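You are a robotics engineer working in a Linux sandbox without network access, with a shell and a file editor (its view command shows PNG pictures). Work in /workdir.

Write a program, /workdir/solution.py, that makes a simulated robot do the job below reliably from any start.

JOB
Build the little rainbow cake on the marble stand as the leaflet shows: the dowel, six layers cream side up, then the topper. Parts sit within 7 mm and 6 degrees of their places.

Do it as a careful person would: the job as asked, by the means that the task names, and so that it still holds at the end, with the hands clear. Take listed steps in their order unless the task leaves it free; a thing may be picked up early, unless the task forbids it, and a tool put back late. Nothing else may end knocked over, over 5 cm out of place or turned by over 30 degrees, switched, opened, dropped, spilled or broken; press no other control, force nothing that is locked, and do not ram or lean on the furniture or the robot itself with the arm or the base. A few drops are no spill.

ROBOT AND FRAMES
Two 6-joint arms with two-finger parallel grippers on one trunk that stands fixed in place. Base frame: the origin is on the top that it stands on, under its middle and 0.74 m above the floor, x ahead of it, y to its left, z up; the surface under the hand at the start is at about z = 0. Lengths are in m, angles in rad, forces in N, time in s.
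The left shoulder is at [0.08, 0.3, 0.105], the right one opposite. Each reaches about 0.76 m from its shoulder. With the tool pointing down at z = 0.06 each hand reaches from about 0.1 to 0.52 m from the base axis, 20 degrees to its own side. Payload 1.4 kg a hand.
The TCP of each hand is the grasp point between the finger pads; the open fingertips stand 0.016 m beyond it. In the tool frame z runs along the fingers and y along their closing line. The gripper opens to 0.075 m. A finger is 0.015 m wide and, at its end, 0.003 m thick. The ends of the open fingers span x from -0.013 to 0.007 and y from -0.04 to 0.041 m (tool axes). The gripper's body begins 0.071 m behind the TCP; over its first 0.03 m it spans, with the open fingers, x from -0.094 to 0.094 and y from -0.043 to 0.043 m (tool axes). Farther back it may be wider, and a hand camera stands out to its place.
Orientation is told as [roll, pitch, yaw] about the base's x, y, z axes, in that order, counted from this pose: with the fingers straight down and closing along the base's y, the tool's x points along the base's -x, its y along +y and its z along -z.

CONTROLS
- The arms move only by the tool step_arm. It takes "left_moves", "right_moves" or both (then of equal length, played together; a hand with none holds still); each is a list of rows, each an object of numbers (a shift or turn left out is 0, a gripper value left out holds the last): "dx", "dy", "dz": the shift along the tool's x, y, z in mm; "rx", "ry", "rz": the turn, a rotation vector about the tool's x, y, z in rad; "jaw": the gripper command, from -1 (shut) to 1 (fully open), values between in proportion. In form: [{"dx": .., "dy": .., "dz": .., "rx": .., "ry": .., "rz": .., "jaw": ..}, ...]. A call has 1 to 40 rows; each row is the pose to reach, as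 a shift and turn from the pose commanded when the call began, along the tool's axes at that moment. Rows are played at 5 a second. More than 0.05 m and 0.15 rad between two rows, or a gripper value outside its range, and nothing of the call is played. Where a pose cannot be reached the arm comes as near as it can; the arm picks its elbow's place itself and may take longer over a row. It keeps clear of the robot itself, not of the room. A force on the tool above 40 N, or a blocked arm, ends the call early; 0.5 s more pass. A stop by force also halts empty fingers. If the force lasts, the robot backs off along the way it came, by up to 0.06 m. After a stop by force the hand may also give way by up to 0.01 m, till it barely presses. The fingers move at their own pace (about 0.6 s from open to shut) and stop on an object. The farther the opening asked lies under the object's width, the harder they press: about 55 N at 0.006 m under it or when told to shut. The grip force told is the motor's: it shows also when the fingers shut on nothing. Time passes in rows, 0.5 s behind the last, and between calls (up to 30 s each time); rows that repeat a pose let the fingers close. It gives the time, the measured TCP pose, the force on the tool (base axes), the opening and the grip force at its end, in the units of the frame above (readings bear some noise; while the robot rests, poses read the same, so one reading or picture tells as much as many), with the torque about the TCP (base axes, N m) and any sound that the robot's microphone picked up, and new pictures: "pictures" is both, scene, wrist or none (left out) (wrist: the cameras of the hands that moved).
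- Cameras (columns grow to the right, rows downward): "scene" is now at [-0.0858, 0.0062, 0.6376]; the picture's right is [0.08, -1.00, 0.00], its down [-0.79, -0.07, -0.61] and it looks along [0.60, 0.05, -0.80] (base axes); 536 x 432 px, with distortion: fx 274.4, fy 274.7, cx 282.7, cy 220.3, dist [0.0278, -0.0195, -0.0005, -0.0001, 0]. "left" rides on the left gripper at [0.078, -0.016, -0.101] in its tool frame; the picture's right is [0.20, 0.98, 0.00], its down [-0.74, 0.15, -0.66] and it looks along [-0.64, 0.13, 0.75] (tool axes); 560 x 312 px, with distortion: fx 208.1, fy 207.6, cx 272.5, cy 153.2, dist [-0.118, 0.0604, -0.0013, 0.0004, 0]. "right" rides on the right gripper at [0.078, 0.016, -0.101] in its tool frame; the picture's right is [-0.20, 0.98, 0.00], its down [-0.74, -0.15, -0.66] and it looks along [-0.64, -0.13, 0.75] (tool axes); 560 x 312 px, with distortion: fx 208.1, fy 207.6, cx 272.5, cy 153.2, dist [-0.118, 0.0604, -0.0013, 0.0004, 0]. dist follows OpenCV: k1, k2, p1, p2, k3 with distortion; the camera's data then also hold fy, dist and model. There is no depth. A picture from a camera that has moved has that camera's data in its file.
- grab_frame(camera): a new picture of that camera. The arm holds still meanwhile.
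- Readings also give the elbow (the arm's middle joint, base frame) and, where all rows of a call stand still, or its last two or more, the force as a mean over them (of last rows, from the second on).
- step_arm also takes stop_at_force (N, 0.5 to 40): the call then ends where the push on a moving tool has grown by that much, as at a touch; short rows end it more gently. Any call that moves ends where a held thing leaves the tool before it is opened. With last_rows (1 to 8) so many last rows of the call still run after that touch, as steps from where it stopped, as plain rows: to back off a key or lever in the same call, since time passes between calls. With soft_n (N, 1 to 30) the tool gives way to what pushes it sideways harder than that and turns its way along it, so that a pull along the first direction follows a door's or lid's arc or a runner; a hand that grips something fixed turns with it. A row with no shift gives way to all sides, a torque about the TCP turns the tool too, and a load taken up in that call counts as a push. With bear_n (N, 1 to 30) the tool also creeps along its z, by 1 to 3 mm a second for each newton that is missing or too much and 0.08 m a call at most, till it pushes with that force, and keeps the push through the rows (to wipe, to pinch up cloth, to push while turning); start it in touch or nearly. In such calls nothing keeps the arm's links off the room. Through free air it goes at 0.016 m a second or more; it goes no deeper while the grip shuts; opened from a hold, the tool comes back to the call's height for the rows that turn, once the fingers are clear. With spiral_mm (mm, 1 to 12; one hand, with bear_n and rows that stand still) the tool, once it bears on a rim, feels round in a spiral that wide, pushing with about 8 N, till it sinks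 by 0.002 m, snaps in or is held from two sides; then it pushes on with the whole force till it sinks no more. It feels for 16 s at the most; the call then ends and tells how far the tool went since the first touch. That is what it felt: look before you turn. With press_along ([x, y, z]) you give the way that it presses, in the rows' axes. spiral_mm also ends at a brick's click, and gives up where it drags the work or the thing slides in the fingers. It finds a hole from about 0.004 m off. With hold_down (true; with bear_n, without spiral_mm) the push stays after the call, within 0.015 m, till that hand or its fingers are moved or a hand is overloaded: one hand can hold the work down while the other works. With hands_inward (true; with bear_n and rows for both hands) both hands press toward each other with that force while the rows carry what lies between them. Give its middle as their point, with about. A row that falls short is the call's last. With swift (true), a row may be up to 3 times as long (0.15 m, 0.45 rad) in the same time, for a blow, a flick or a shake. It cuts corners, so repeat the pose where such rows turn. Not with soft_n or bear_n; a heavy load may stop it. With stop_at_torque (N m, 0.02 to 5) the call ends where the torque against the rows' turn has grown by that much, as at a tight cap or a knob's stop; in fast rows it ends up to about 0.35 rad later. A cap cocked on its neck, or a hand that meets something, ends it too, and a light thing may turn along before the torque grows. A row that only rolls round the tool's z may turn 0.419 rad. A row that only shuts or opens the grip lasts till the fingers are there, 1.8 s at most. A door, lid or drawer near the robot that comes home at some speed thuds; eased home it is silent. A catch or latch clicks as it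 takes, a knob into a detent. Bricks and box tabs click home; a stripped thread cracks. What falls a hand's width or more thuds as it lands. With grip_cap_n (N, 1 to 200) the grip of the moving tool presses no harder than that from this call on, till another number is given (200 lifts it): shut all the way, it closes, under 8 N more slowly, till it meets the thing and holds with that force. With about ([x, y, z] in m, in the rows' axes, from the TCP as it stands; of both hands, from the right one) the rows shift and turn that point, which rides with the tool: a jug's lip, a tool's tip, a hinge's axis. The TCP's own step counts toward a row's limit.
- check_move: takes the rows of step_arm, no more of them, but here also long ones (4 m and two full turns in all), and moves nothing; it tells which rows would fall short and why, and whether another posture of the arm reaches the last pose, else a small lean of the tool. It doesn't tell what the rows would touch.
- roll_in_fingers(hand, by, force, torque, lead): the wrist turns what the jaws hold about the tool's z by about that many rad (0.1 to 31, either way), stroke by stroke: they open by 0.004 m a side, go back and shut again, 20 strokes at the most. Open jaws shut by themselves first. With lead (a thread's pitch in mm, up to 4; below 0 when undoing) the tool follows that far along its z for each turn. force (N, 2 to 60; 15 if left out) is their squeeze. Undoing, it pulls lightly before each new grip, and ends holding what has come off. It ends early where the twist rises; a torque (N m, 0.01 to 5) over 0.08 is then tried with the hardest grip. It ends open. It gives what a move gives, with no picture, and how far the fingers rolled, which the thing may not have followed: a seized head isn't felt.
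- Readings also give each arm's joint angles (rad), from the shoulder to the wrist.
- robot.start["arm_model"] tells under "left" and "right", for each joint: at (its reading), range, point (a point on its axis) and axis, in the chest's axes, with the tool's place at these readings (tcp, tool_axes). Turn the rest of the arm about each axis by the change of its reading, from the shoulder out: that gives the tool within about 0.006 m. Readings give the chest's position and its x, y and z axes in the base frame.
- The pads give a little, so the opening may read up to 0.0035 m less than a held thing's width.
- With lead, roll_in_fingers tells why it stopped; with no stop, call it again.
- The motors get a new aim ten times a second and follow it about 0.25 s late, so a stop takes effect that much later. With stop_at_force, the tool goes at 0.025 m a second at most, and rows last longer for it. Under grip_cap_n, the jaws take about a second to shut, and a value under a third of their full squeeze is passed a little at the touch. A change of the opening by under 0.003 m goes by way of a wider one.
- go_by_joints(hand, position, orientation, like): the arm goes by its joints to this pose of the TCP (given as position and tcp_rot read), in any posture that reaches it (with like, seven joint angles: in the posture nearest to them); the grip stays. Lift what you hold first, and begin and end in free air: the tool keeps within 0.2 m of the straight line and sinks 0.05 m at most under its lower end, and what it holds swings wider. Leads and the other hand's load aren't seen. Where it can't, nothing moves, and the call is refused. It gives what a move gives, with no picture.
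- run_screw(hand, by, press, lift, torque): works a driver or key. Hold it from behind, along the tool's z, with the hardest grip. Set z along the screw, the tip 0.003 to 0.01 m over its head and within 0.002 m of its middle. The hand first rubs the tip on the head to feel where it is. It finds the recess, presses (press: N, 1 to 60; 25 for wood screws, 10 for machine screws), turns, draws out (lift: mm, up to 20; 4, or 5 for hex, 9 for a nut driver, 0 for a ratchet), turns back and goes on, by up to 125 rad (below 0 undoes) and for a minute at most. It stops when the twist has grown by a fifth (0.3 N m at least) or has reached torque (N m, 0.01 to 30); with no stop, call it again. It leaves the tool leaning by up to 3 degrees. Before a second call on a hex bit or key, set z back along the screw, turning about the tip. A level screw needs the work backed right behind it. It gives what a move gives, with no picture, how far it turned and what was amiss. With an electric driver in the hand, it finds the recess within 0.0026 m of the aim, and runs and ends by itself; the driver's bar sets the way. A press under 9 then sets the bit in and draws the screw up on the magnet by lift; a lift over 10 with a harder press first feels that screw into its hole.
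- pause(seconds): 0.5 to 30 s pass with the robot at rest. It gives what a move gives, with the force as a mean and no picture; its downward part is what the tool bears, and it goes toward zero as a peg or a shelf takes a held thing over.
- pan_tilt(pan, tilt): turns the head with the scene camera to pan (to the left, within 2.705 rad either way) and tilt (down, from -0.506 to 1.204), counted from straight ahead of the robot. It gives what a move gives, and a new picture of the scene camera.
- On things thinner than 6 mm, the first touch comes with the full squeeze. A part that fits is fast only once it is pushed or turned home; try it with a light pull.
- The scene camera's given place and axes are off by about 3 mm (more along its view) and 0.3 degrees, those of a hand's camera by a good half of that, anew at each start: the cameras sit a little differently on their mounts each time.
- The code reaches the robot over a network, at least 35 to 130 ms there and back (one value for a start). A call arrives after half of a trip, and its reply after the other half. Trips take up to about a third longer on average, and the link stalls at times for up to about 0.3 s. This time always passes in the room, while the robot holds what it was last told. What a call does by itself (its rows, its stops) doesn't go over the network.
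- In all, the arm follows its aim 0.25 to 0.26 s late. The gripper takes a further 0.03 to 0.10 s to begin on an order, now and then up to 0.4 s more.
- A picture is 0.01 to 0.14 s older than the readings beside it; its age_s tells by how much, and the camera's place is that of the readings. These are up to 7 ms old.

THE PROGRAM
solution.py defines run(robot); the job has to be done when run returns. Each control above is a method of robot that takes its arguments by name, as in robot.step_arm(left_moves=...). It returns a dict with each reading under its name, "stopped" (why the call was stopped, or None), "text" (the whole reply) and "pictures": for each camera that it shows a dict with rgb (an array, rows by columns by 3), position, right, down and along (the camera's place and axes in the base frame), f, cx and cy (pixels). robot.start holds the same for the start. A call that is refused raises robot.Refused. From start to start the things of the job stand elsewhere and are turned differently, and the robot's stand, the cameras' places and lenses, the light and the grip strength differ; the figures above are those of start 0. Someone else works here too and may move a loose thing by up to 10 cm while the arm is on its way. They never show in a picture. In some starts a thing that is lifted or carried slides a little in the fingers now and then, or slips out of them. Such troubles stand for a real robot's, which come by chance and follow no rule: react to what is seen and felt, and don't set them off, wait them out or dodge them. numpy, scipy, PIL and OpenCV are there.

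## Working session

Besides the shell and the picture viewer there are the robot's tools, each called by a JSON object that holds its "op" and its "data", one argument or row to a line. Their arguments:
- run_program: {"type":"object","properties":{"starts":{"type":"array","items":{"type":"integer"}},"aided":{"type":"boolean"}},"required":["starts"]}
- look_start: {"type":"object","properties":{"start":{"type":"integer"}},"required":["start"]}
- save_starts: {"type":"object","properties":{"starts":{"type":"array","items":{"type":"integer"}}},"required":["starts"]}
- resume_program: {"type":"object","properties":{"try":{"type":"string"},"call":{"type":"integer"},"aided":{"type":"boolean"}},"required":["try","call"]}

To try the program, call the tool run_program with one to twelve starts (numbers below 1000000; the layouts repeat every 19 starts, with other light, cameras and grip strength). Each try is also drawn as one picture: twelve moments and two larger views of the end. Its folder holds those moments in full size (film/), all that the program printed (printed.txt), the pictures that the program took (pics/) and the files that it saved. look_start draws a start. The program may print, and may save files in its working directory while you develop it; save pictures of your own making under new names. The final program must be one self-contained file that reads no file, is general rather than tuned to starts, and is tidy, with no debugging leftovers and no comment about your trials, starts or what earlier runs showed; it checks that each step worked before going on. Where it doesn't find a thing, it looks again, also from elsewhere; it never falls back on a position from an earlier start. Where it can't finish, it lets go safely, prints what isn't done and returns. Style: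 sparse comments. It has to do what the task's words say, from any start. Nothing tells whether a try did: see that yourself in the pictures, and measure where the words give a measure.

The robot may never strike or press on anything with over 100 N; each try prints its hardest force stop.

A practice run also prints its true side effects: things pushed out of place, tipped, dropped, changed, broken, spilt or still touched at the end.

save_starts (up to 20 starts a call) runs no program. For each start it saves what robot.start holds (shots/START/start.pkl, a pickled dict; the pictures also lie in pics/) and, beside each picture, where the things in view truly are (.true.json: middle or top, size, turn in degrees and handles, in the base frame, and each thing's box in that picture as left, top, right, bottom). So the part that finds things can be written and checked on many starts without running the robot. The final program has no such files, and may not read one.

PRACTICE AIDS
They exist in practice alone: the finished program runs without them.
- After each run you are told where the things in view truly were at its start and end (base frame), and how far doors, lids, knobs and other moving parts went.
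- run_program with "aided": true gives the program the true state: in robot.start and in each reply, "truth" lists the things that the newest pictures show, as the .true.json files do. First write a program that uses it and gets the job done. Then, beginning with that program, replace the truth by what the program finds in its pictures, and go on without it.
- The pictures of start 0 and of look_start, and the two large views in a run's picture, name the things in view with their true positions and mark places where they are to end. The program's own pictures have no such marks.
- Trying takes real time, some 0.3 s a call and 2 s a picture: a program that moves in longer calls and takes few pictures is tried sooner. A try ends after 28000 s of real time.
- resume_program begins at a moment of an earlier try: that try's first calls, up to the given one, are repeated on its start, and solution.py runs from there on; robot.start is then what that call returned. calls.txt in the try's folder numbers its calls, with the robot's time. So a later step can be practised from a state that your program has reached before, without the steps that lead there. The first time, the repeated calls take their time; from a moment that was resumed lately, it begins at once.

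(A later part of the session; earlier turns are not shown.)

View /workdir/v/m0.png

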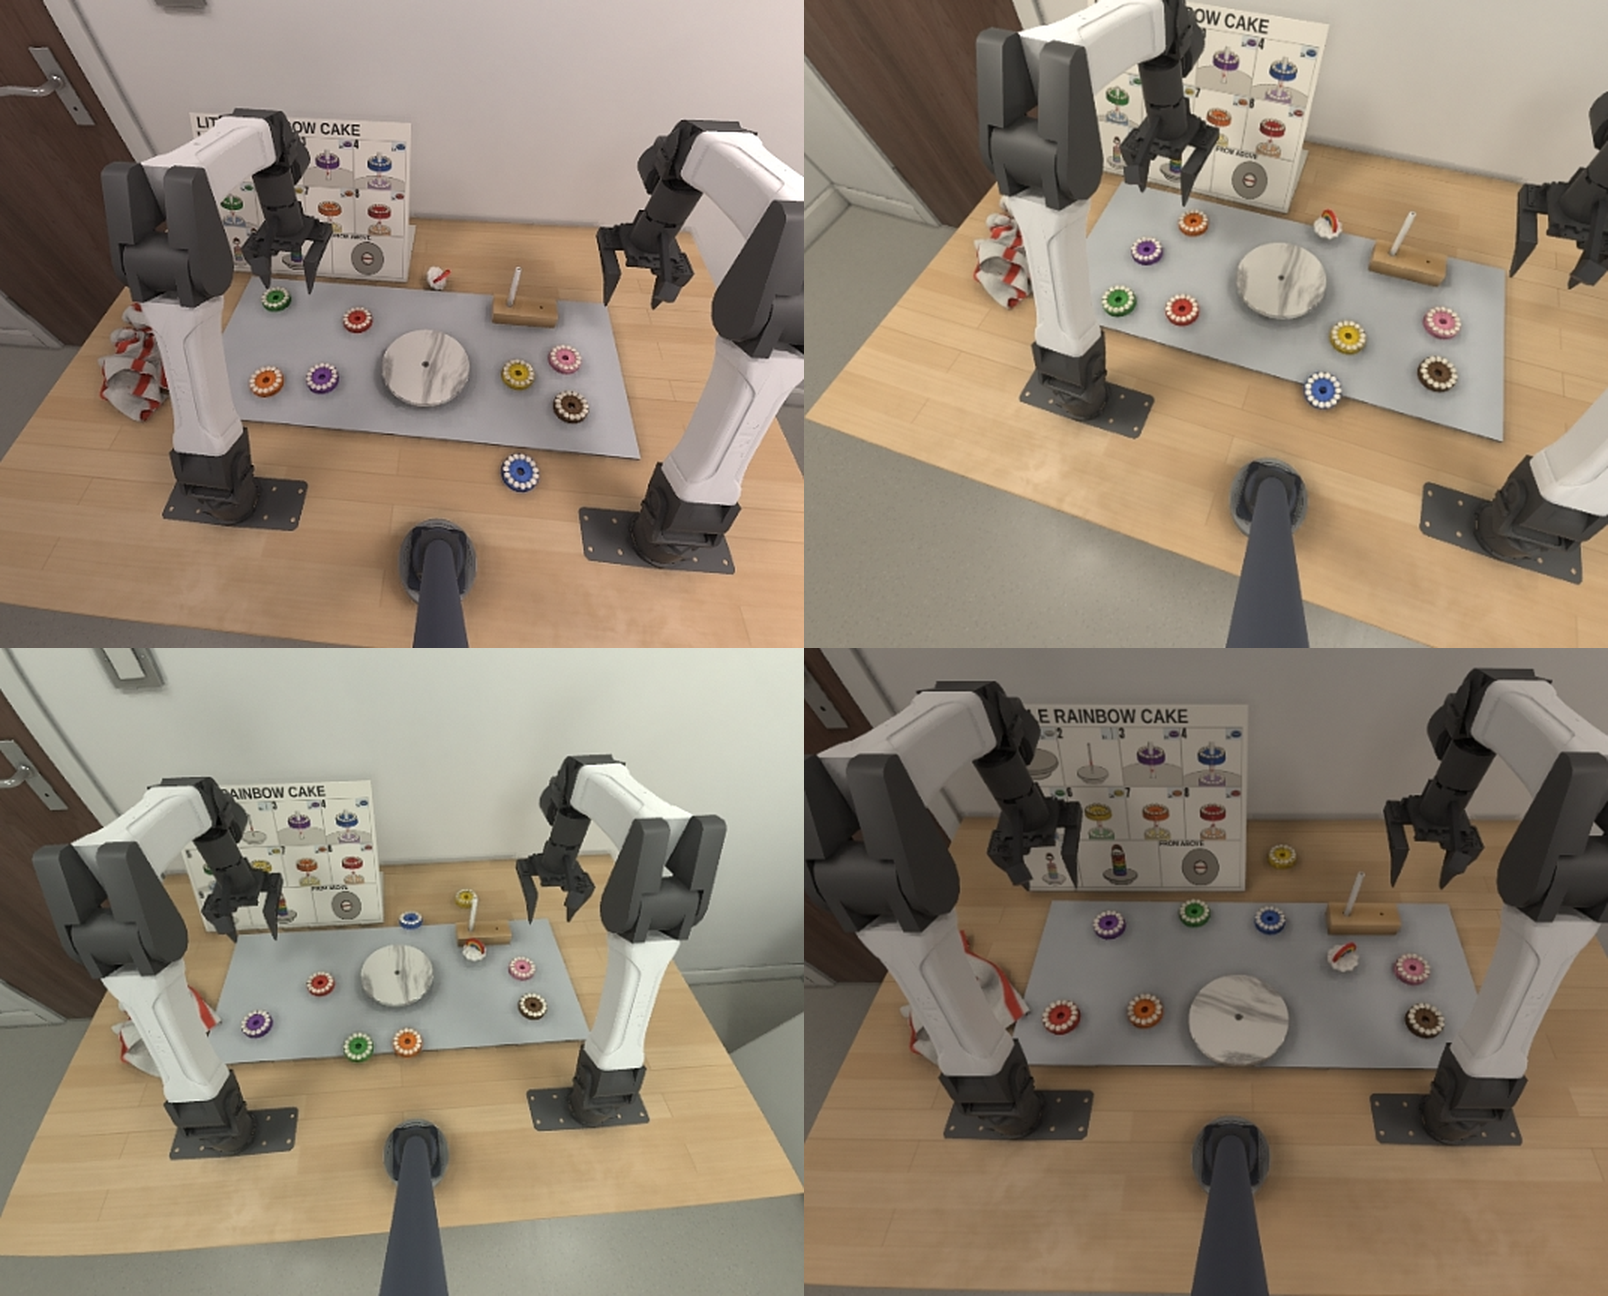

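View /workdir/v/m1.png

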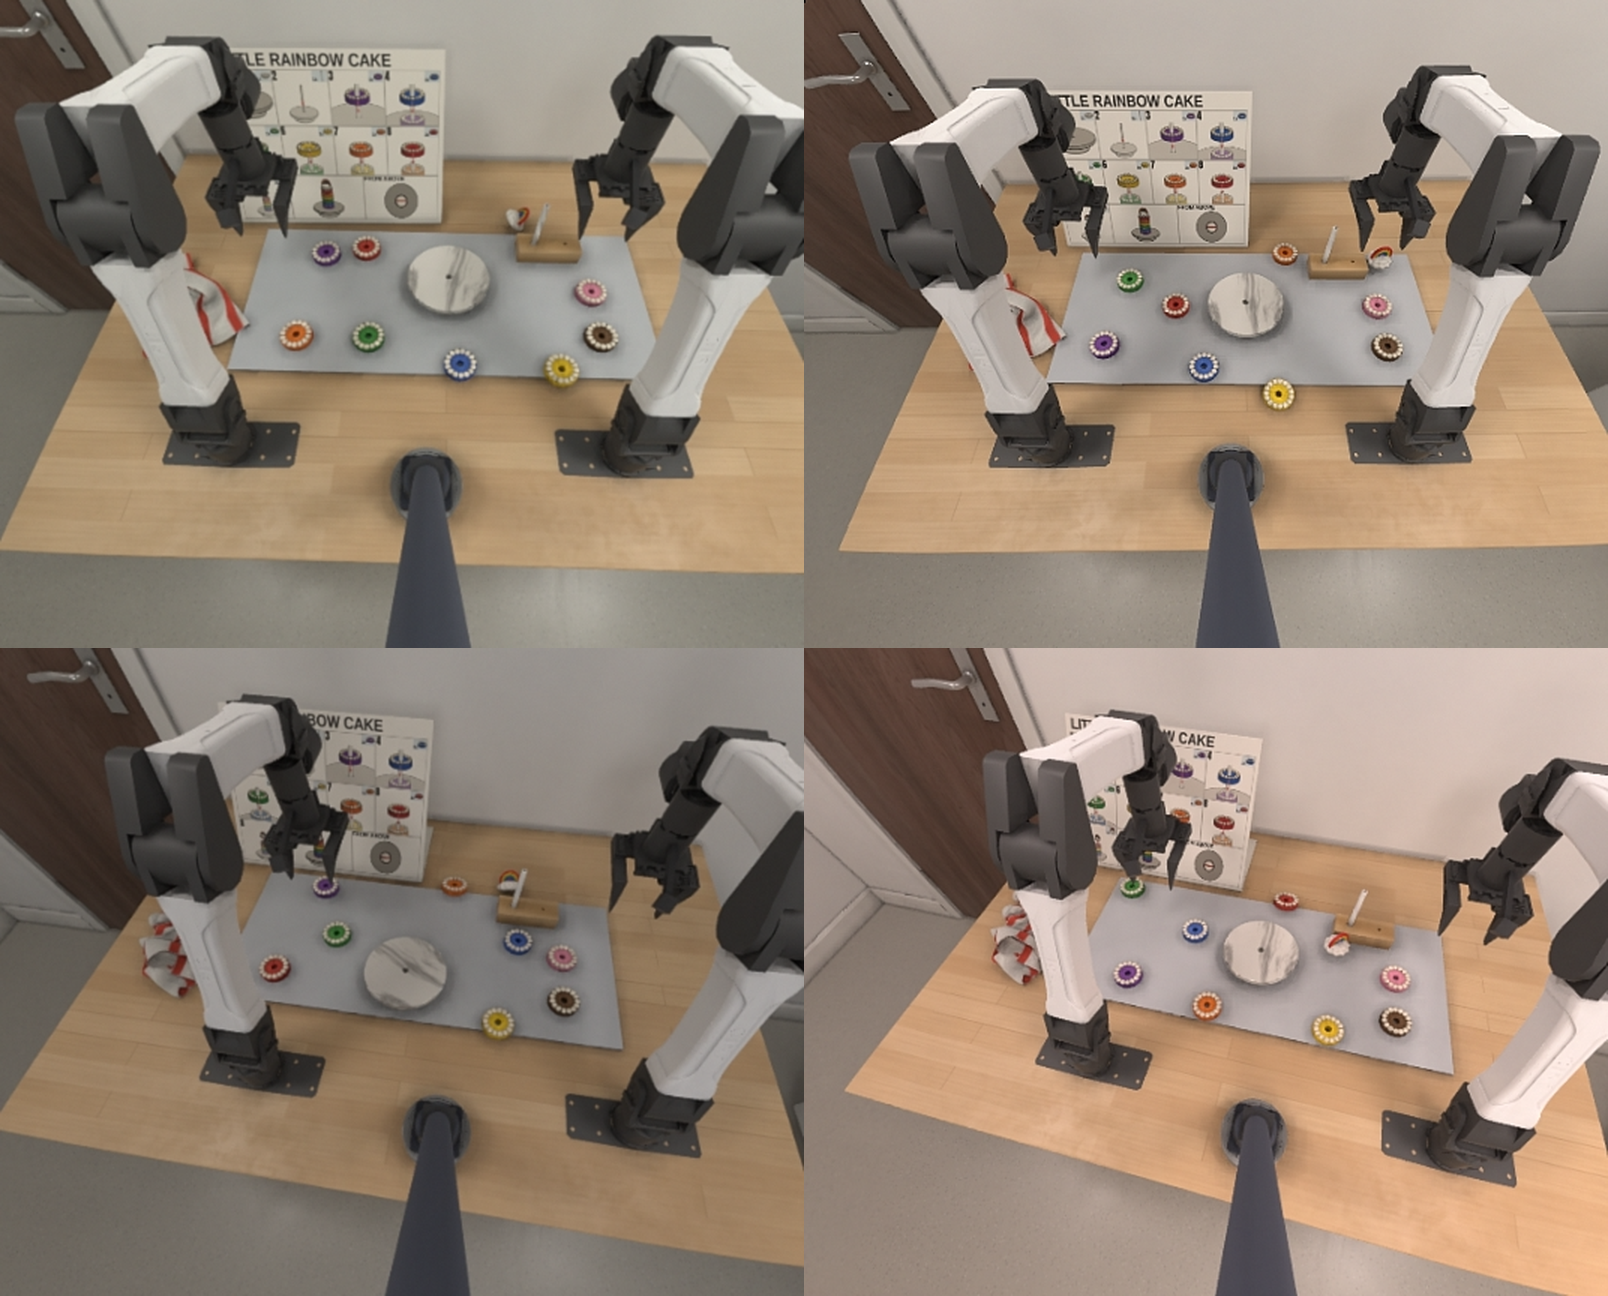

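View /workdir/v/m2.png

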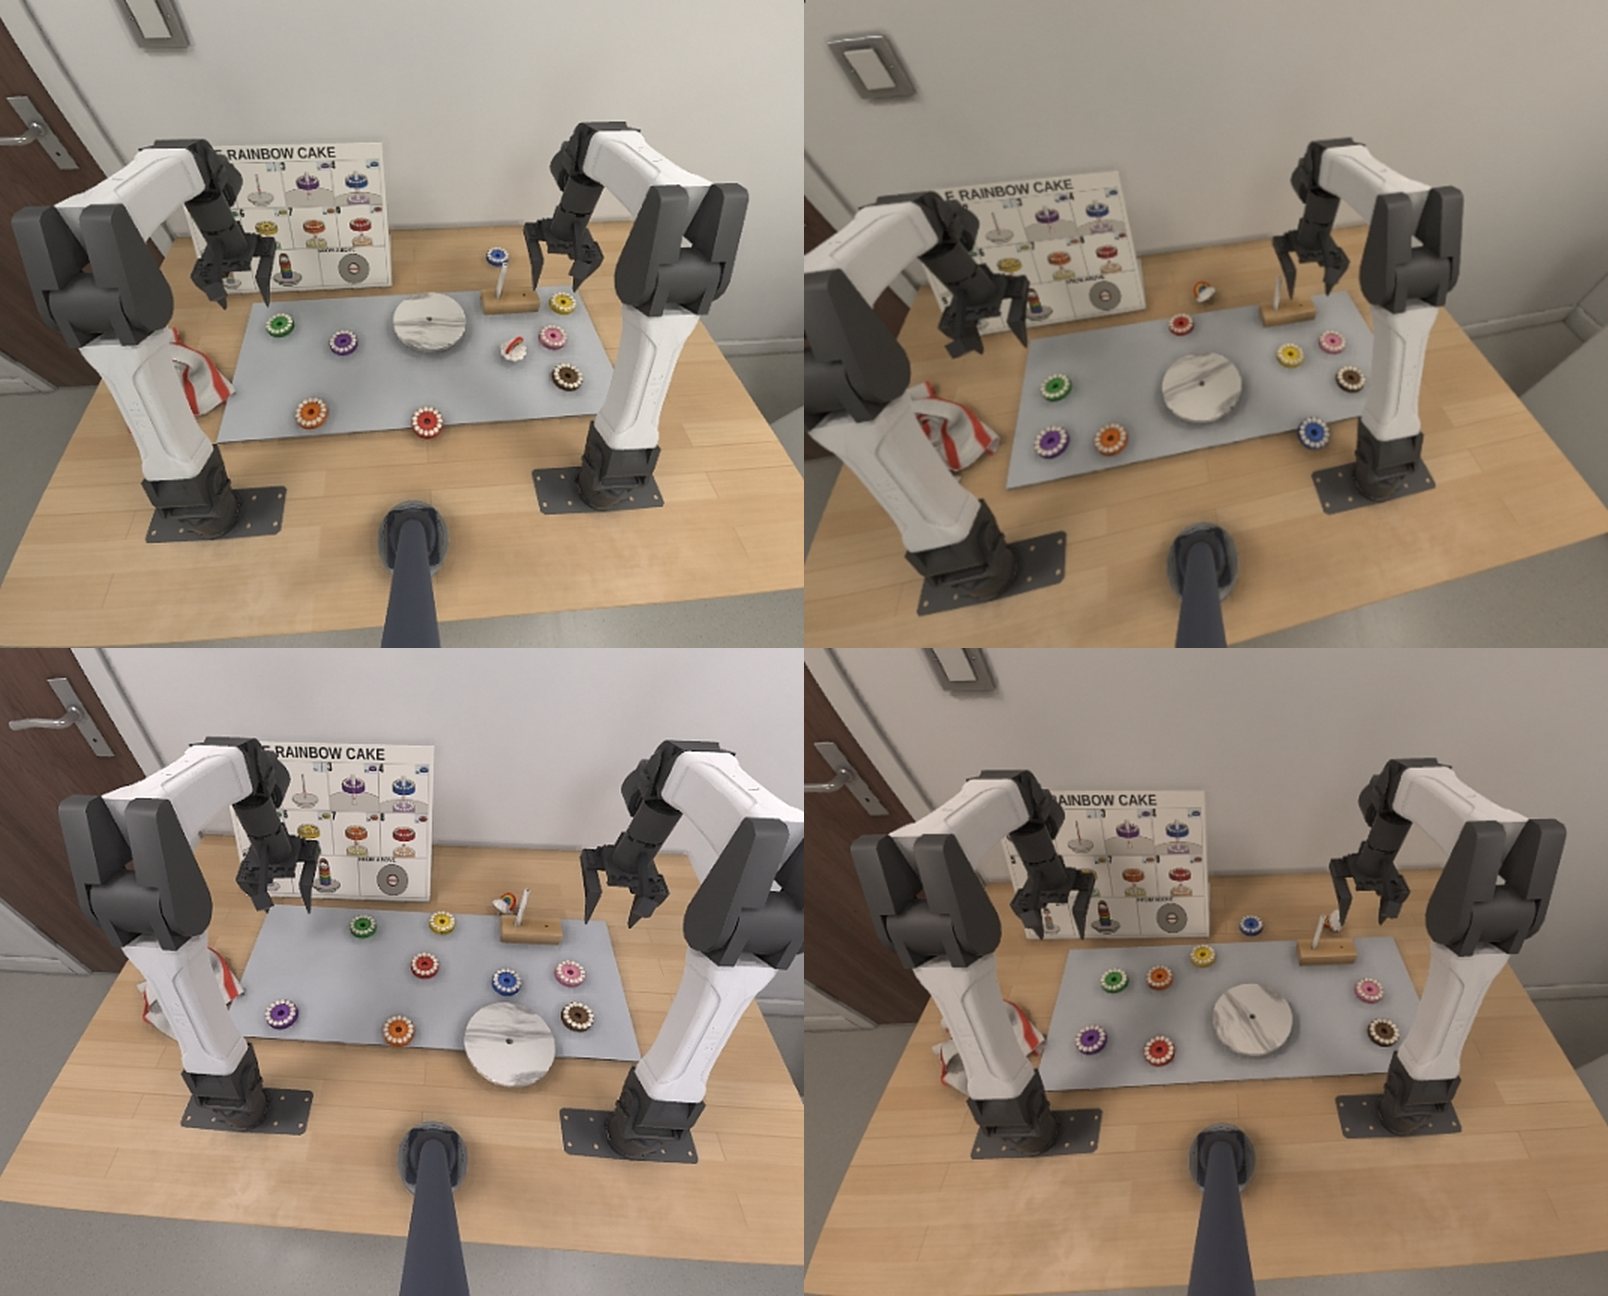

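View /workdir/v/m3.png

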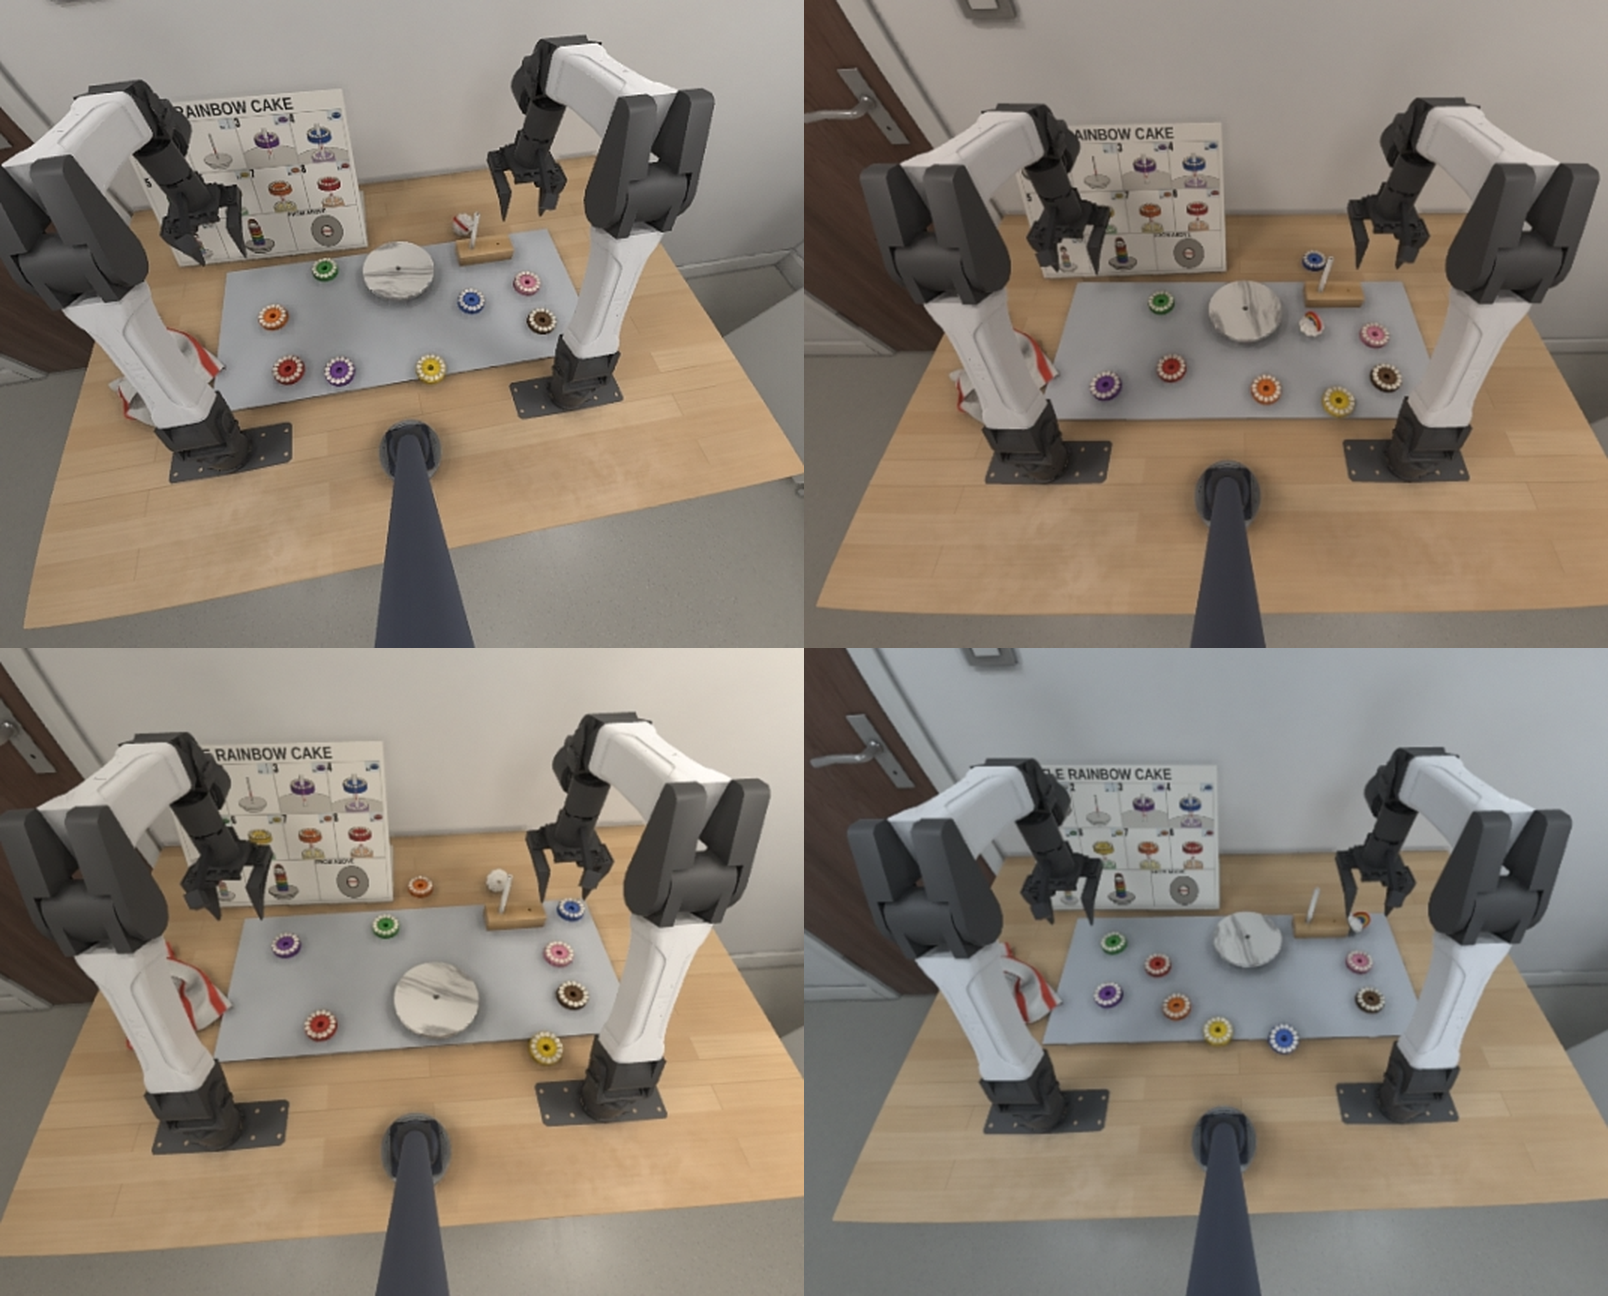

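View /workdir/v/m4.png

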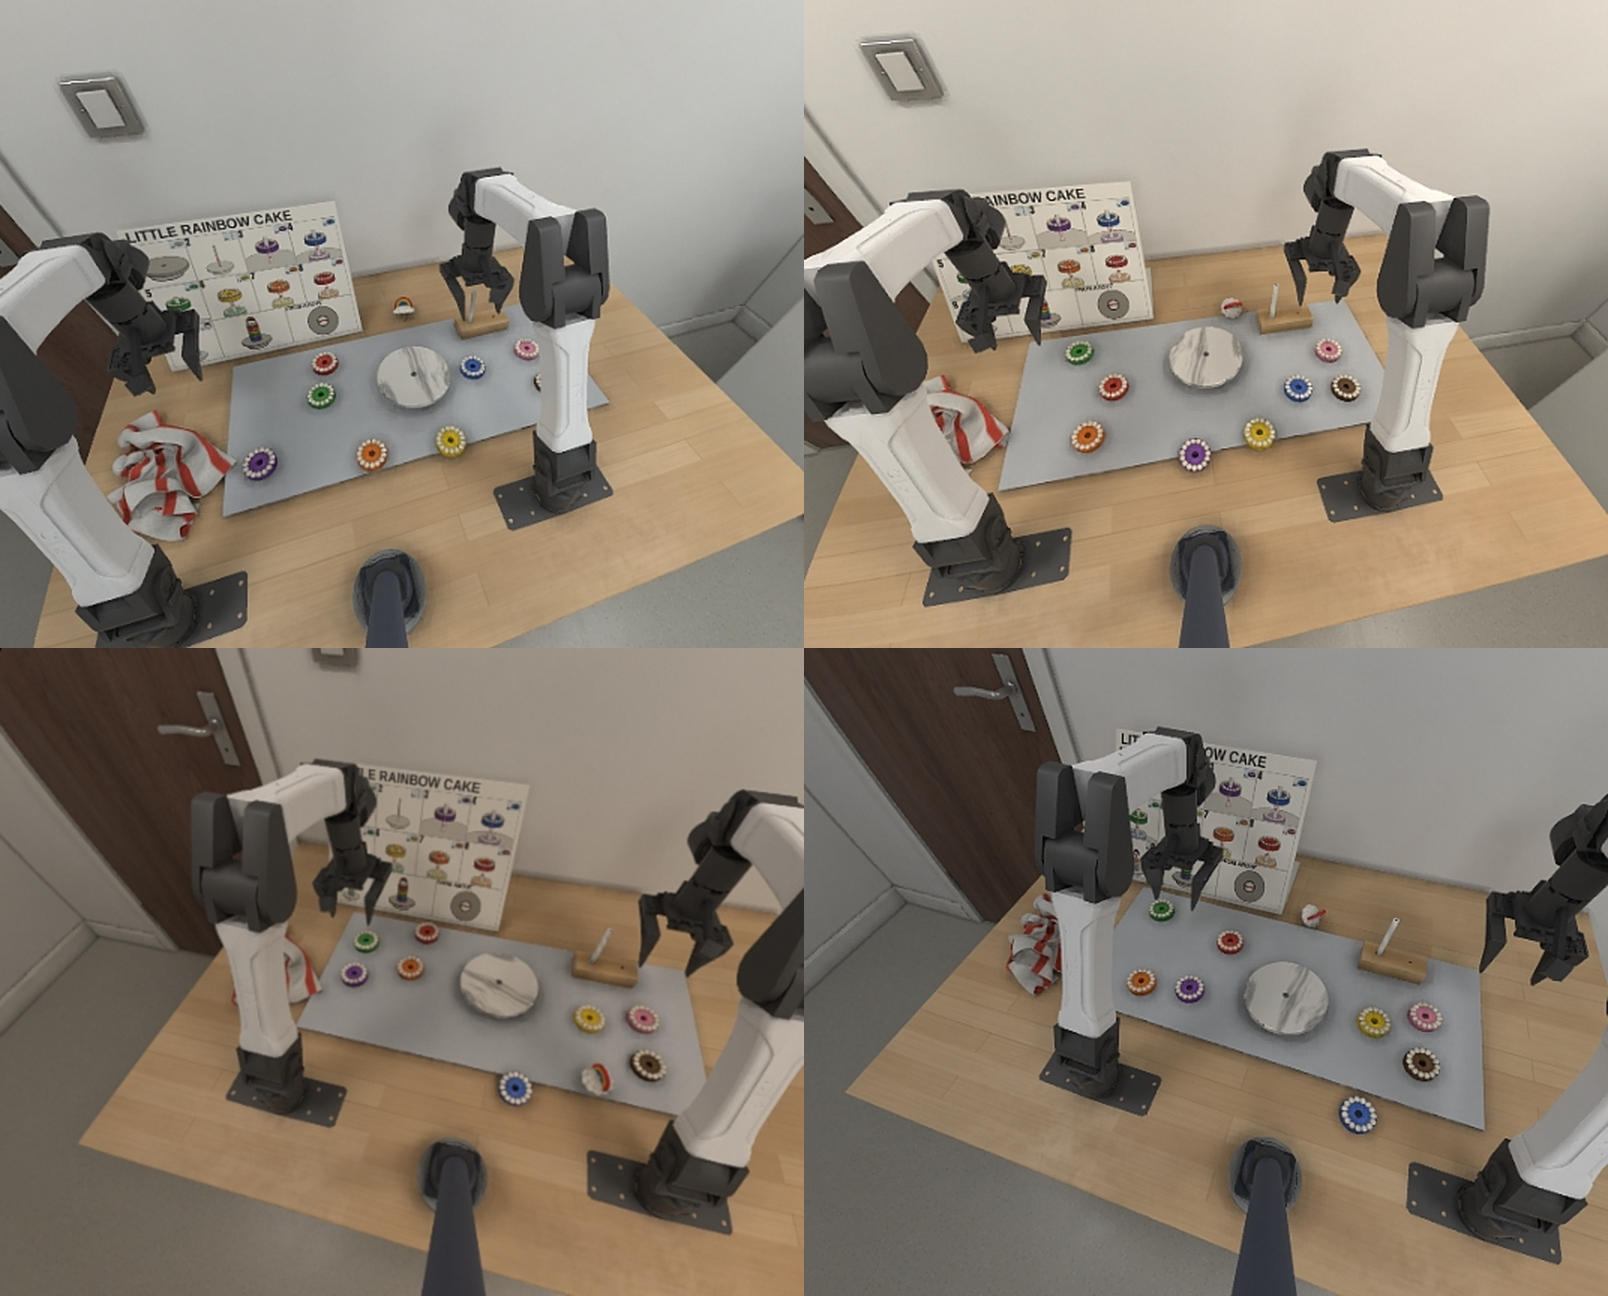

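```bash
cd /workdir; python3 -c "
import json
T={}
for s in range(20):
    d={}
    for c in ['scene','left','right']:
        for t in json.load(open(f'shots/{s}/pics/000_{c}.true.json'))['things']: d[t['name']]=t
    T[s]=d
names=sorted({n for d in T.values() for n in d})
print(names)
for n in ['marble cake stand','cake dowel','dowel rest','rainbow topper','rainbow cake leaflet']:
    print(n)
    for s in range(20):
        t=T[s].get(n)
        if t: print('  ',s,t['centre'],t.get('yaw'),t.get('tilt'),t.get('foot_top_z'))
        else: print('  ',s,None)
for s in range(19):
    print(s,' '.join(f\"{n[:3]}{tuple(int(round(1000*x)) for x in T[s][n]['centre'])}{'T%d'%T[s][n]['tilt'] if T[s][n]['tilt'] else ''}\".replace(' ','') for n in names if 'sponge' in n and n in T[s]))
"
```

```text
['blue sponge layer', 'brown sponge layer', 'cake dowel', 'dowel rest', 'green sponge layer', 'grey backdrop board', 'marble cake stand', 'orange sponge layer', 'pink sponge layer', 'purple sponge layer', 'rainbow cake leaflet', 'rainbow topper', 'red sponge layer', 'tea towel', 'yellow sponge layer']
marble cake stand
   0 [0.294, 0.041, 0.025] -100.0 0 [0.008, 0.042]
   1 [0.341, 0.07, 0.025] -90.0 0 [0.008, 0.042]
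   2 [0.341, 0.02, 0.025] -90.0 0 [0.008, 0.042]
   3 [0.196, -0.01, 0.025] -20.0 0 [0.008, 0.042]
   4 [0.361, -0.033, 0.025] -105.0 0 [0.008, 0.042]
   5 [0.325, -0.034, 0.025] -91.0 0 [0.008, 0.042]
   6 [0.263, 0.092, 0.025] -32.0 0 [0.008, 0.043]
   7 [0.336, 0.055, 0.025] -89.0 0 [0.008, 0.042]
   8 [0.395, -0.053, 0.025] 173.0 0 [0.008, 0.042]
   9 [0.284, -0.048, 0.025] 15.0 0 [0.008, 0.042]
   10 [0.187, -0.119, 0.025] -1.0 0 [0.008, 0.042]
   11 [0.237, -0.067, 0.025] 117.0 0 [0.008, 0.042]
   12 [0.369, -0.033, 0.025] 170.0 0 [0.008, 0.042]
   13 [0.351, -0.038, 0.025] -84.0 0 [0.008, 0.042]
   14 [0.246, -0.05, 0.025] -27.0 0 [0.008, 0.042]
   15 [0.406, -0.059, 0.025] 102.0 0 [0.008, 0.042]
   16 [0.341, -0.13, 0.025] -90.0 0 [0.008, 0.042]
   17 [0.361, -0.051, 0.025] 72.0 0 [0.008, 0.042]
   18 [0.353, -0.023, 0.025] 158.0 0 [0.008, 0.042]
   19 [0.294, 0.041, 0.025] -100.0 0 [0.008, 0.042]
cake dowel
   0 [0.446, -0.109, 0.074] -91.0 0 [0.014, 0.133]
   1 [0.451, -0.1, 0.074] -90.0 0 [0.014, 0.133]
   2 [0.451, -0.15, 0.074] -90.0 0 [0.014, 0.133]
   3 [0.401, -0.2, 0.074] -90.0 0 [0.014, 0.133]
   4 [0.451, -0.2, 0.074] -90.0 0 [0.014, 0.133]
   5 [0.432, -0.206, 0.074] -91.0 0 [0.014, 0.133]
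   6 [0.451, -0.1, 0.074] -90.0 0 [0.014, 0.133]
   7 [0.448, -0.114, 0.074] -89.0 0 [0.014, 0.133]
   8 [0.451, -0.205, 0.074] -89.0 0 [0.014, 0.133]
   9 [0.442, -0.243, 0.074] -90.0 0 [0.014, 0.133]
   10 [0.451, -0.15, 0.074] -90.0 0 [0.014, 0.133]
   11 [0.4, -0.215, 0.074] -90.0 0 [0.014, 0.133]
   12 [0.401, -0.2, 0.074] -90.0 0 [0.014, 0.133]
   13 [0.401, -0.2, 0.074] -90.0 0 [0.014, 0.133]
   14 [0.441, -0.201, 0.074] -89.0 0 [0.014, 0.133]
   15 [0.451, -0.2, 0.074] -90.0 0 [0.014, 0.133]
   16 [0.451, -0.3, 0.074] -90.0 0 [0.014, 0.133]
   17 [0.443, -0.214, 0.074] -90.0 0 [0.014, 0.133]
   18 [0.451, -0.2, 0.074] -90.0 0 [0.014, 0.133]
   19 [0.446, -0.109, 0.074] -91.0 0 [0.014, 0.133]
dowel rest
   0 [0.445, -0.139, 0.023] -91.0 0 [0.008, 0.038]
   1 [0.451, -0.13, 0.023] -90.0 0 [0.008, 0.038]
   2 [0.451, -0.18, 0.023] -90.0 0 [0.008, 0.038]
   3 [0.401, -0.23, 0.023] -90.0 0 [0.008, 0.038]
   4 [0.451, -0.23, 0.023] -90.0 0 [0.008, 0.038]
   5 [0.431, -0.236, 0.023] -91.0 0 [0.008, 0.038]
   6 [0.451, -0.13, 0.023] -90.0 0 [0.008, 0.038]
   7 [0.448, -0.144, 0.023] -89.0 0 [0.008, 0.038]
   8 [0.451, -0.235, 0.023] -89.0 0 [0.008, 0.038]
   9 [0.442, -0.272, 0.023] -91.0 0 [0.008, 0.038]
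   10 [0.451, -0.18, 0.023] -90.0 0 [0.008, 0.038]
   11 [0.4, -0.245, 0.023] -90.0 0 [0.008, 0.038]
   12 [0.401, -0.23, 0.023] -90.0 0 [0.008, 0.038]
   13 [0.401, -0.23, 0.023] -90.0 0 [0.008, 0.038]
   14 [0.441, -0.231, 0.023] -89.0 0 [0.008, 0.038]
   15 [0.451, -0.23, 0.023] -90.0 0 [0.008, 0.038]
   16 [0.451, -0.33, 0.023] -90.0 0 [0.008, 0.038]
   17 [0.443, -0.244, 0.023] -90.0 0 [0.008, 0.038]
   18 [0.451, -0.23, 0.023] -90.0 0 [0.008, 0.038]
   19 [0.445, -0.139, 0.023] -91.0 0 [0.008, 0.038]
rainbow topper
   0 [0.521, 0.034, 0.023] 151.0 44 [-0.021, 0.066]
   1 [0.48, 0.018, 0.039] -139.0 0 [0.008, 0.069]
   2 [0.391, -0.15, 0.039] -131.0 0 [0.008, 0.069]
   3 [0.309, -0.182, 0.039] -56.0 0 [0.008, 0.069]
   4 [0.529, -0.177, 0.023] 176.0 44 [-0.021, 0.066]
   5 [0.44, -0.326, 0.039] -81.0 0 [0.008, 0.069]
   6 [0.523, -0.092, 0.023] -91.0 44 [-0.021, 0.066]
   7 [0.39, -0.093, 0.039] 131.0 0 [0.008, 0.069]
   8 [0.313, -0.211, 0.039] -53.0 0 [0.008, 0.069]
   9 [0.54, -0.098, 0.023] -58.0 44 [-0.021, 0.066]
   10 [0.516, -0.129, 0.023] -151.0 44 [-0.021, 0.066]
   11 [0.495, -0.288, 0.02] -39.0 125 [-0.021, 0.061]
   12 [0.486, -0.2, 0.023] 34.0 44 [-0.021, 0.066]
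   13 [0.313, -0.171, 0.039] 30.0 0 [0.008, 0.069]
   14 [0.549, -0.213, 0.02] -76.0 123 [-0.022, 0.062]
   15 [0.452, -0.313, 0.031] 68.0 44 [-0.013, 0.074]
   16 [0.554, -0.164, 0.023] 70.0 44 [-0.021, 0.066]
   17 [0.496, -0.132, 0.027] 100.0 28 [-0.014, 0.069]
   18 [0.198, -0.207, 0.039] 23.0 0 [0.008, 0.069]
   19 [0.521, 0.034, 0.023] 151.0 44 [-0.021, 0.066]
rainbow cake leaflet
   0 [0.616, 0.31, 0.133] -90.0 0 [0.0, 0.265]
   1 [0.616, 0.31, 0.133] -90.0 0 [0.0, 0.265]
   2 [0.616, 0.26, 0.133] -90.0 0 [0.0, 0.265]
   3 [0.576, 0.188, 0.133] -89.0 0 [0.0, 0.265]
   4 [0.623, 0.192, 0.133] -89.0 0 [0.0, 0.265]
   5 [0.608, 0.162, 0.133] -91.0 0 [0.0, 0.265]
   6 [0.616, 0.31, 0.133] -90.0 0 [0.0, 0.265]
   7 [0.615, 0.345, 0.133] -90.0 0 [0.0, 0.265]
   8 [0.624, 0.236, 0.133] -90.0 0 [0.0, 0.265]
   9 [0.634, 0.254, 0.133] -90.0 0 [0.0, 0.265]
   10 [0.628, 0.247, 0.133] -89.0 0 [0.0, 0.265]
   11 [0.575, 0.217, 0.133] -92.0 0 [0.0, 0.265]
   12 [0.577, 0.233, 0.133] -92.0 0 [0.0, 0.265]
   13 [0.573, 0.216, 0.133] -87.0 0 [0.0, 0.265]
   14 [0.618, 0.231, 0.133] -91.0 0 [0.0, 0.265]
   15 [0.627, 0.21, 0.133] -91.0 0 [0.0, 0.265]
   16 [0.623, 0.158, 0.133] -90.0 0 [0.0, 0.265]
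   17 [0.611, 0.264, 0.133] -90.0 0 [0.0, 0.265]
   18 [0.619, 0.204, 0.133] -90.0 0 [0.0, 0.265]
   19 [0.616, 0.31, 0.133] -90.0 0 [0.0, 0.265]
0 blu(135,-118,8) bro(249,-206,16) gre(439,355,17) ora(251,313,17) pin(344,-207,16) pur(266,219,17) red(401,182,16) yel(304,-122,16)
1 blu(176,-39,15)T16 bro(256,-200,16) gre(230,321,17) ora(433,261,17) pin(351,-200,16) pur(344,318,17) red(246,213,17) yel(278,-59,16)
2 blu(516,-16,13)T12 bro(256,-250,16) gre(192,98,16) ora(195,6,16) pin(351,-250,16) pur(256,298,17) red(342,183,17) yel(587,-161,8)
3 blu(403,-67,16) bro(206,-300,16) gre(418,70,16) ora(218,138,17) pin(301,-300,16) pur(389,221,17) red(206,268,17) yel(573,-99,8)
4 blu(196,-53,16) bro(256,-300,16) gre(245,106,17) ora(245,232,17) pin(351,-300,16) pur(432,207,17) red(448,129,17) yel(191,-222,16)
5 blu(196,47,16) bro(235,-302,16) gre(403,212,17) ora(475,-129,16) pin(330,-304,16) pur(246,241,17) red(337,109,17) yel(143,-87,13)T10
6 blu(378,-115,16) bro(256,-200,16) gre(342,246,17) ora(510,26,14)T13 pin(351,-200,16) pur(463,303,17) red(246,341,17) yel(195,-84,16)
7 blu(370,203,16) bro(254,-216,16) gre(458,381,16) ora(202,130,16) pin(349,-215,16) pur(232,302,16) red(504,27,14)T14 yel(208,-97,16)
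8 blu(613,-240,8) bro(257,-308,16) gre(418,262,17) ora(212,173,17) pin(352,-306,16) pur(364,126,17) red(182,-33,16) yel(443,-354,16)
9 blu(156,-229,13)T11 bro(246,-341,16) gre(354,230,16) ora(222,128,16) pin(341,-341,16) pur(240,230,16) red(462,-31,16) yel(328,-242,16)
10 blu(323,-126,16) bro(256,-250,16) gre(444,172,17) ora(206,71,16) pin(351,-250,16) pur(225,287,17) red(351,34,16) yel(466,4,16)
11 blu(501,-90,8) bro(205,-315,16) gre(351,211,16) ora(354,117,16) pin(300,-315,16) pur(218,237,16) red(188,107,16) yel(409,25,16)
12 blu(278,-172,16) bro(206,-300,16) gre(415,125,17) ora(311,233,17) pin(301,-300,16) pur(169,108,17) red(189,202,17) yel(144,-61,16)
13 blu(517,-209,8) bro(206,-300,16) gre(387,142,17) ora(183,-72,16) pin(301,-300,16) pur(192,226,17) red(228,107,17) yel(159,-202,16)
14 blu(455,-357,16) bro(247,-303,16) gre(436,39,16) ora(555,-40,8) pin(342,-302,16) pur(400,240,17) red(217,157,17) yel(149,-231,13)T10
15 blu(176,-116,15)T16 bro(256,-300,16) gre(416,240,17) ora(250,90,17) pin(351,-300,16) pur(281,230,17) red(353,136,17) yel(195,8,16)
16 blu(339,-263,16) bro(256,-400,16) gre(362,61,17) ora(209,-14,17) pin(351,-400,16) pur(251,179,17) red(444,45,17) yel(192,-159,16)
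17 blu(264,-222,16) bro(248,-315,16) gre(433,213,16) ora(236,182,16) pin(343,-315,16) pur(168,-4,15)T16 red(333,139,16) yel(185,-123,16)
18 blu(159,-79,13)T10 bro(256,-300,16) gre(411,276,17) ora(363,161,17) pin(351,-300,16) pur(319,270,17) red(469,151,17) yel(328,-202,16)
```

```bash
cd /workdir; cat > solution.py <<'EOF'
import numpy as np, time, os
from scipy.spatial.transform import Rotation as Ro
def run(robot):
    print(os.getcwd(), [a for a in dir(robot) if not a.startswith('_')])
    def show(r):
        print(r['text']); print({k:v for k,v in r.items() if k not in('text','pictures','truth')}.keys()); print('---')
    def go(h,p,o):
        try:
            r=robot.go_by_joints(hand=h,position=p,orientation=o); print('GO',p,o, r[h+'_position'], r[h+'_tcp_rot'], r[h+'_joint angles'], r['t'], r[h+'_ft_force']); return r
        except robot.Refused as e: print('refused',p,o,e)
    show(robot.check_move(left_moves=[dict(dz=-50)]))
    show(robot.check_move(left_moves=[dict(dz=-500)]))
    show(robot.step_arm(left_moves=[dict(dz=-40)],right_moves=[dict(dz=-40)]))
    show(go('left',[0.46,0.31,0.25],[0,-0.6,0]))
    show(robot.grab_frame(camera='left'))
    for p in ([0.50,0.41,0.17],[0.50,0.31,0.17],[0.50,0.17,0.17]):
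        go('left',p,[0,-0.6,0]); robot.grab_frame(camera='left')
    for p in ([0.52,0.44,0.12],[0.52,0.31,0.12],[0.52,0.17,0.12]):
        go('left',p,[0,-0.6,0]); robot.grab_frame(camera='left')
    go('left',[0.48,0.06,0.13],[0,-0.3,-0.4]); robot.grab_frame(camera='left')
    go('left',[0.51,0.04,0.085],[0,-0.3,-0.4]); robot.grab_frame(camera='left')
    go('left',[0.52,0.04,0.085],[0,0,-1.4]); robot.grab_frame(camera='left')
    go('left',[0.52,0.03,0.085],[0,0,0.6]); robot.grab_frame(camera='left')
    go('left',[0.30,0.05,0.13],[0,0,-0.7]); robot.grab_frame(camera='left')
    go('left',[0.30,0.04,0.08],[0,0,-0.7]); robot.grab_frame(camera='left')
    go('left',[0.28,0.22,0.10],[0,0,-0.3])
    go('left',[0.29,0.22,0.06],[0,0,-0.3]); robot.grab_frame(camera='left')
    go('right',[0.42,-0.13,0.18],[0,0,0.5]); robot.grab_frame(camera='right')
    go('right',[0.46,-0.10,0.175],[0,0,0.5]); robot.grab_frame(camera='right')
    go('left',[0.25,0.42,0.2],[0,0,0.3])
    show(robot.pan_tilt(pan=0.2,tilt=0.8))
EOF
```

```text
(no output)
```

{"op": "run_program", "data": {
  "starts": [0],
  "aided": true
}}

```text
start 0: the program ran to its end; ended at 15 s after 38 calls; force stops 0; side effects: none; picture: runs/003_start0/film.png
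truly, at the start (base frame, m): marble cake stand middle [0.294, 0.041, 0.025], turned -100.0 degrees; cake dowel middle [0.446, -0.109, 0.074], turned -91.0 degrees; purple sponge layer middle [0.266, 0.219, 0.017], turned 156.0 degrees; blue sponge layer middle [0.135, -0.118, 0.008], turned -152.0 degrees; green sponge layer middle [0.439, 0.355, 0.017], turned 75.0 degrees; yellow sponge layer middle [0.304, -0.122, 0.016], turned -165.0 degrees; orange sponge layer middle [0.251, 0.313, 0.017], turned 102.0 degrees; red sponge layer middle [0.401, 0.182, 0.016], turned -159.0 degrees; rainbow topper middle [0.521, 0.034, 0.023], turned 151.0 degrees; pink sponge layer middle [0.344, -0.207, 0.016], turned -91.0 degrees; dowel rest middle [0.445, -0.139, 0.023], turned -91.0 degrees; brown sponge layer middle [0.249, -0.206, 0.016], turned -91.0 degrees; rainbow cake leaflet middle [0.616, 0.31, 0.133], turned -90.0 degrees; grey backdrop board middle [0.338, 0.063, 0.004], turned -91.0 degrees; tea towel middle [0.285, 0.547, 0.021], its own corners [[0.403, 0.566, 0.001], [0.276, 0.62, 0.001], [0.217, 0.479, 0.001], [0.244, 0.436, 0.001]], 22% lying open
truly, at the end (base frame, m): marble cake stand middle [0.294, 0.041, 0.025], turned -100.0 degrees; cake dowel middle [0.446, -0.109, 0.074], turned -91.0 degrees; purple sponge layer middle [0.266, 0.219, 0.017], turned 156.0 degrees; blue sponge layer middle [0.135, -0.118, 0.008], turned -152.0 degrees; green sponge layer middle [0.439, 0.355, 0.017], turned 75.0 degrees; yellow sponge layer middle [0.304, -0.122, 0.016], turned -165.0 degrees; orange sponge layer middle [0.251, 0.313, 0.017], turned 102.0 degrees; red sponge layer middle [0.401, 0.182, 0.016], turned -159.0 degrees; rainbow topper middle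 [0.521, 0.034, 0.023], turned 151.0 degrees; pink sponge layer middle [0.344, -0.207, 0.016], turned -91.0 degrees; grey backdrop board middle [0.338, 0.063, 0.004], turned -91.0 degrees; dowel rest middle [0.445, -0.139, 0.023], turned -91.0 degrees; brown sponge layer middle [0.249, -0.206, 0.016], turned -91.0 degrees; rainbow cake leaflet middle [0.616, 0.31, 0.133], turned -90.0 degrees; tea towel middle [0.285, 0.547, 0.021], its own corners [[0.403, 0.566, 0.001], [0.276, 0.62, 0.001], [0.217, 0.479, 0.001], [0.244, 0.436, 0.001]], 22% lying open
.4]
GO [0.52, 0.17, 0.12] [0, -0.6, 0] [0.5178, 0.159, 0.1256] [-0.026, -0.618, -0.056] [0.323, 0.41, 0.0, 1.401, 0.724, 1.698, 0.218] 7.9 [-8.3, 0.9, -3.1]
GO [0.48, 0.06, 0.13] [0, -0.3, -0.4] [0.4886, 0.0559, 0.1373] [-0.005, -0.361, -0.376] [0.522, 0.84, 0.0, 0.579, 1.365, 1.618, 0.136] 9.2 [-8.4, 4.8, -4.9]
refused [0.51, 0.04, 0.085] [0, -0.3, -0.4] it found no way there; nothing moved
refused [0.52, 0.04, 0.085] [0, 0, -1.4] it found no way there; nothing moved
refused [0.52, 0.03, 0.085] [0, 0, 0.6] it found no way there; nothing moved
GO [0.3, 0.05, 0.13] [0, 0, -0.7] [0.3036, 0.0461, 0.1271] [0.009, 0.002, -0.688] [0.798, 0.497, 0.0, 1.192, 1.454, 1.58, 0.108] 10.7 [3.8, -5.1, 3.3]
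GO [0.3, 0.04, 0.08] [0, 0, -0.7] [0.2997, 0.0453, 0.0857] [0.009, 0.019, -0.695] [0.805, 0.499, 0.0, 1.358, 1.306, 1.578, 0.11] 11.6 [1.9, -1.8, 1.1]
GO [0.28, 0.22, 0.1] [0, 0, -0.3] [0.28, 0.2184, 0.1023] [0.007, 0.012, -0.293] [0.349, 0.042, 0.0, 1.874, 1.237, 1.576, 0.056] 12.7 [1.9, -1.3, 1.7]
GO [0.29, 0.22, 0.06] [0, 0, -0.3] [0.2855, 0.2202, 0.068] [0.007, 0.007, -0.297] [0.337, 0.077, 0.0, 1.976, 1.096, 1.578, 0.042] 13.6 [-0.6, -0.8, 1.8]
refused [0.42, -0.13, 0.18] [0, 0, 0.5] it found no way there; nothing moved
refused [0.46, -0.1, 0.175] [0, 0, 0.5] it found no way there; nothing moved
refused [0.25, 0.42, 0.2] [0, 0, 0.3] it found no way there; nothing moved
t: 14.9
left_position: [0.2922, 0.2179, 0.0654]
left_tcp_rot: [0.005, -0.021, -0.297]
left_ft_force: [0.4, -1.3, 1.9]
left_wrist_torque: [0.0, 0.04, 0.07]
left_opening: 0.0749
left_finger_force: 0.1
left_joint angles: [0.337, 0.079, 0.0, 1.979, 1.065, 1.578, 0.04]
left_elbow: [0.0958, 0.2841, 0.3662]
right_position: [0.3966, -0.294, 0.1513]
right_tcp_rot: [0.014, 0.0, -0.004]
right_ft_force: [-3.4, 0.1, -1.7]
right_wrist_torque: [-0.01, -0.07, 0.03]
right_opening: 0.0751
right_finger_force: 0.0
right_joint angles: [0.009, 0.442, 0.0, 1.178, 1.522, 1.557, 0.012]
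right_elbow: [0.192, -0.2996, 0.3452]
chest position: [-0.0001, 0.0, 0.1051]
chest axes: [[1.0, 0.0, 0.0], [0.0, 1.0, 0.0], [0.0, 0.0, 1.0]]
head pan, tilt: [0.201, 0.799]
dict_keys(['stopped', 't', 'left_position', 'left_tcp_rot', 'left_ft_force', 'left_wrist_torque', 'left_opening', 'left_finger_force', 'left_joint angles', 'left_elbow', 'right_position', 'right_tcp_rot', 'right_ft_force', 'right_wrist_torque', 'right_opening', 'right_finger_force', 'right_joint angles', 'right_elbow', 'chest position', 'chest axes', 'head pan, tilt'])
---
```

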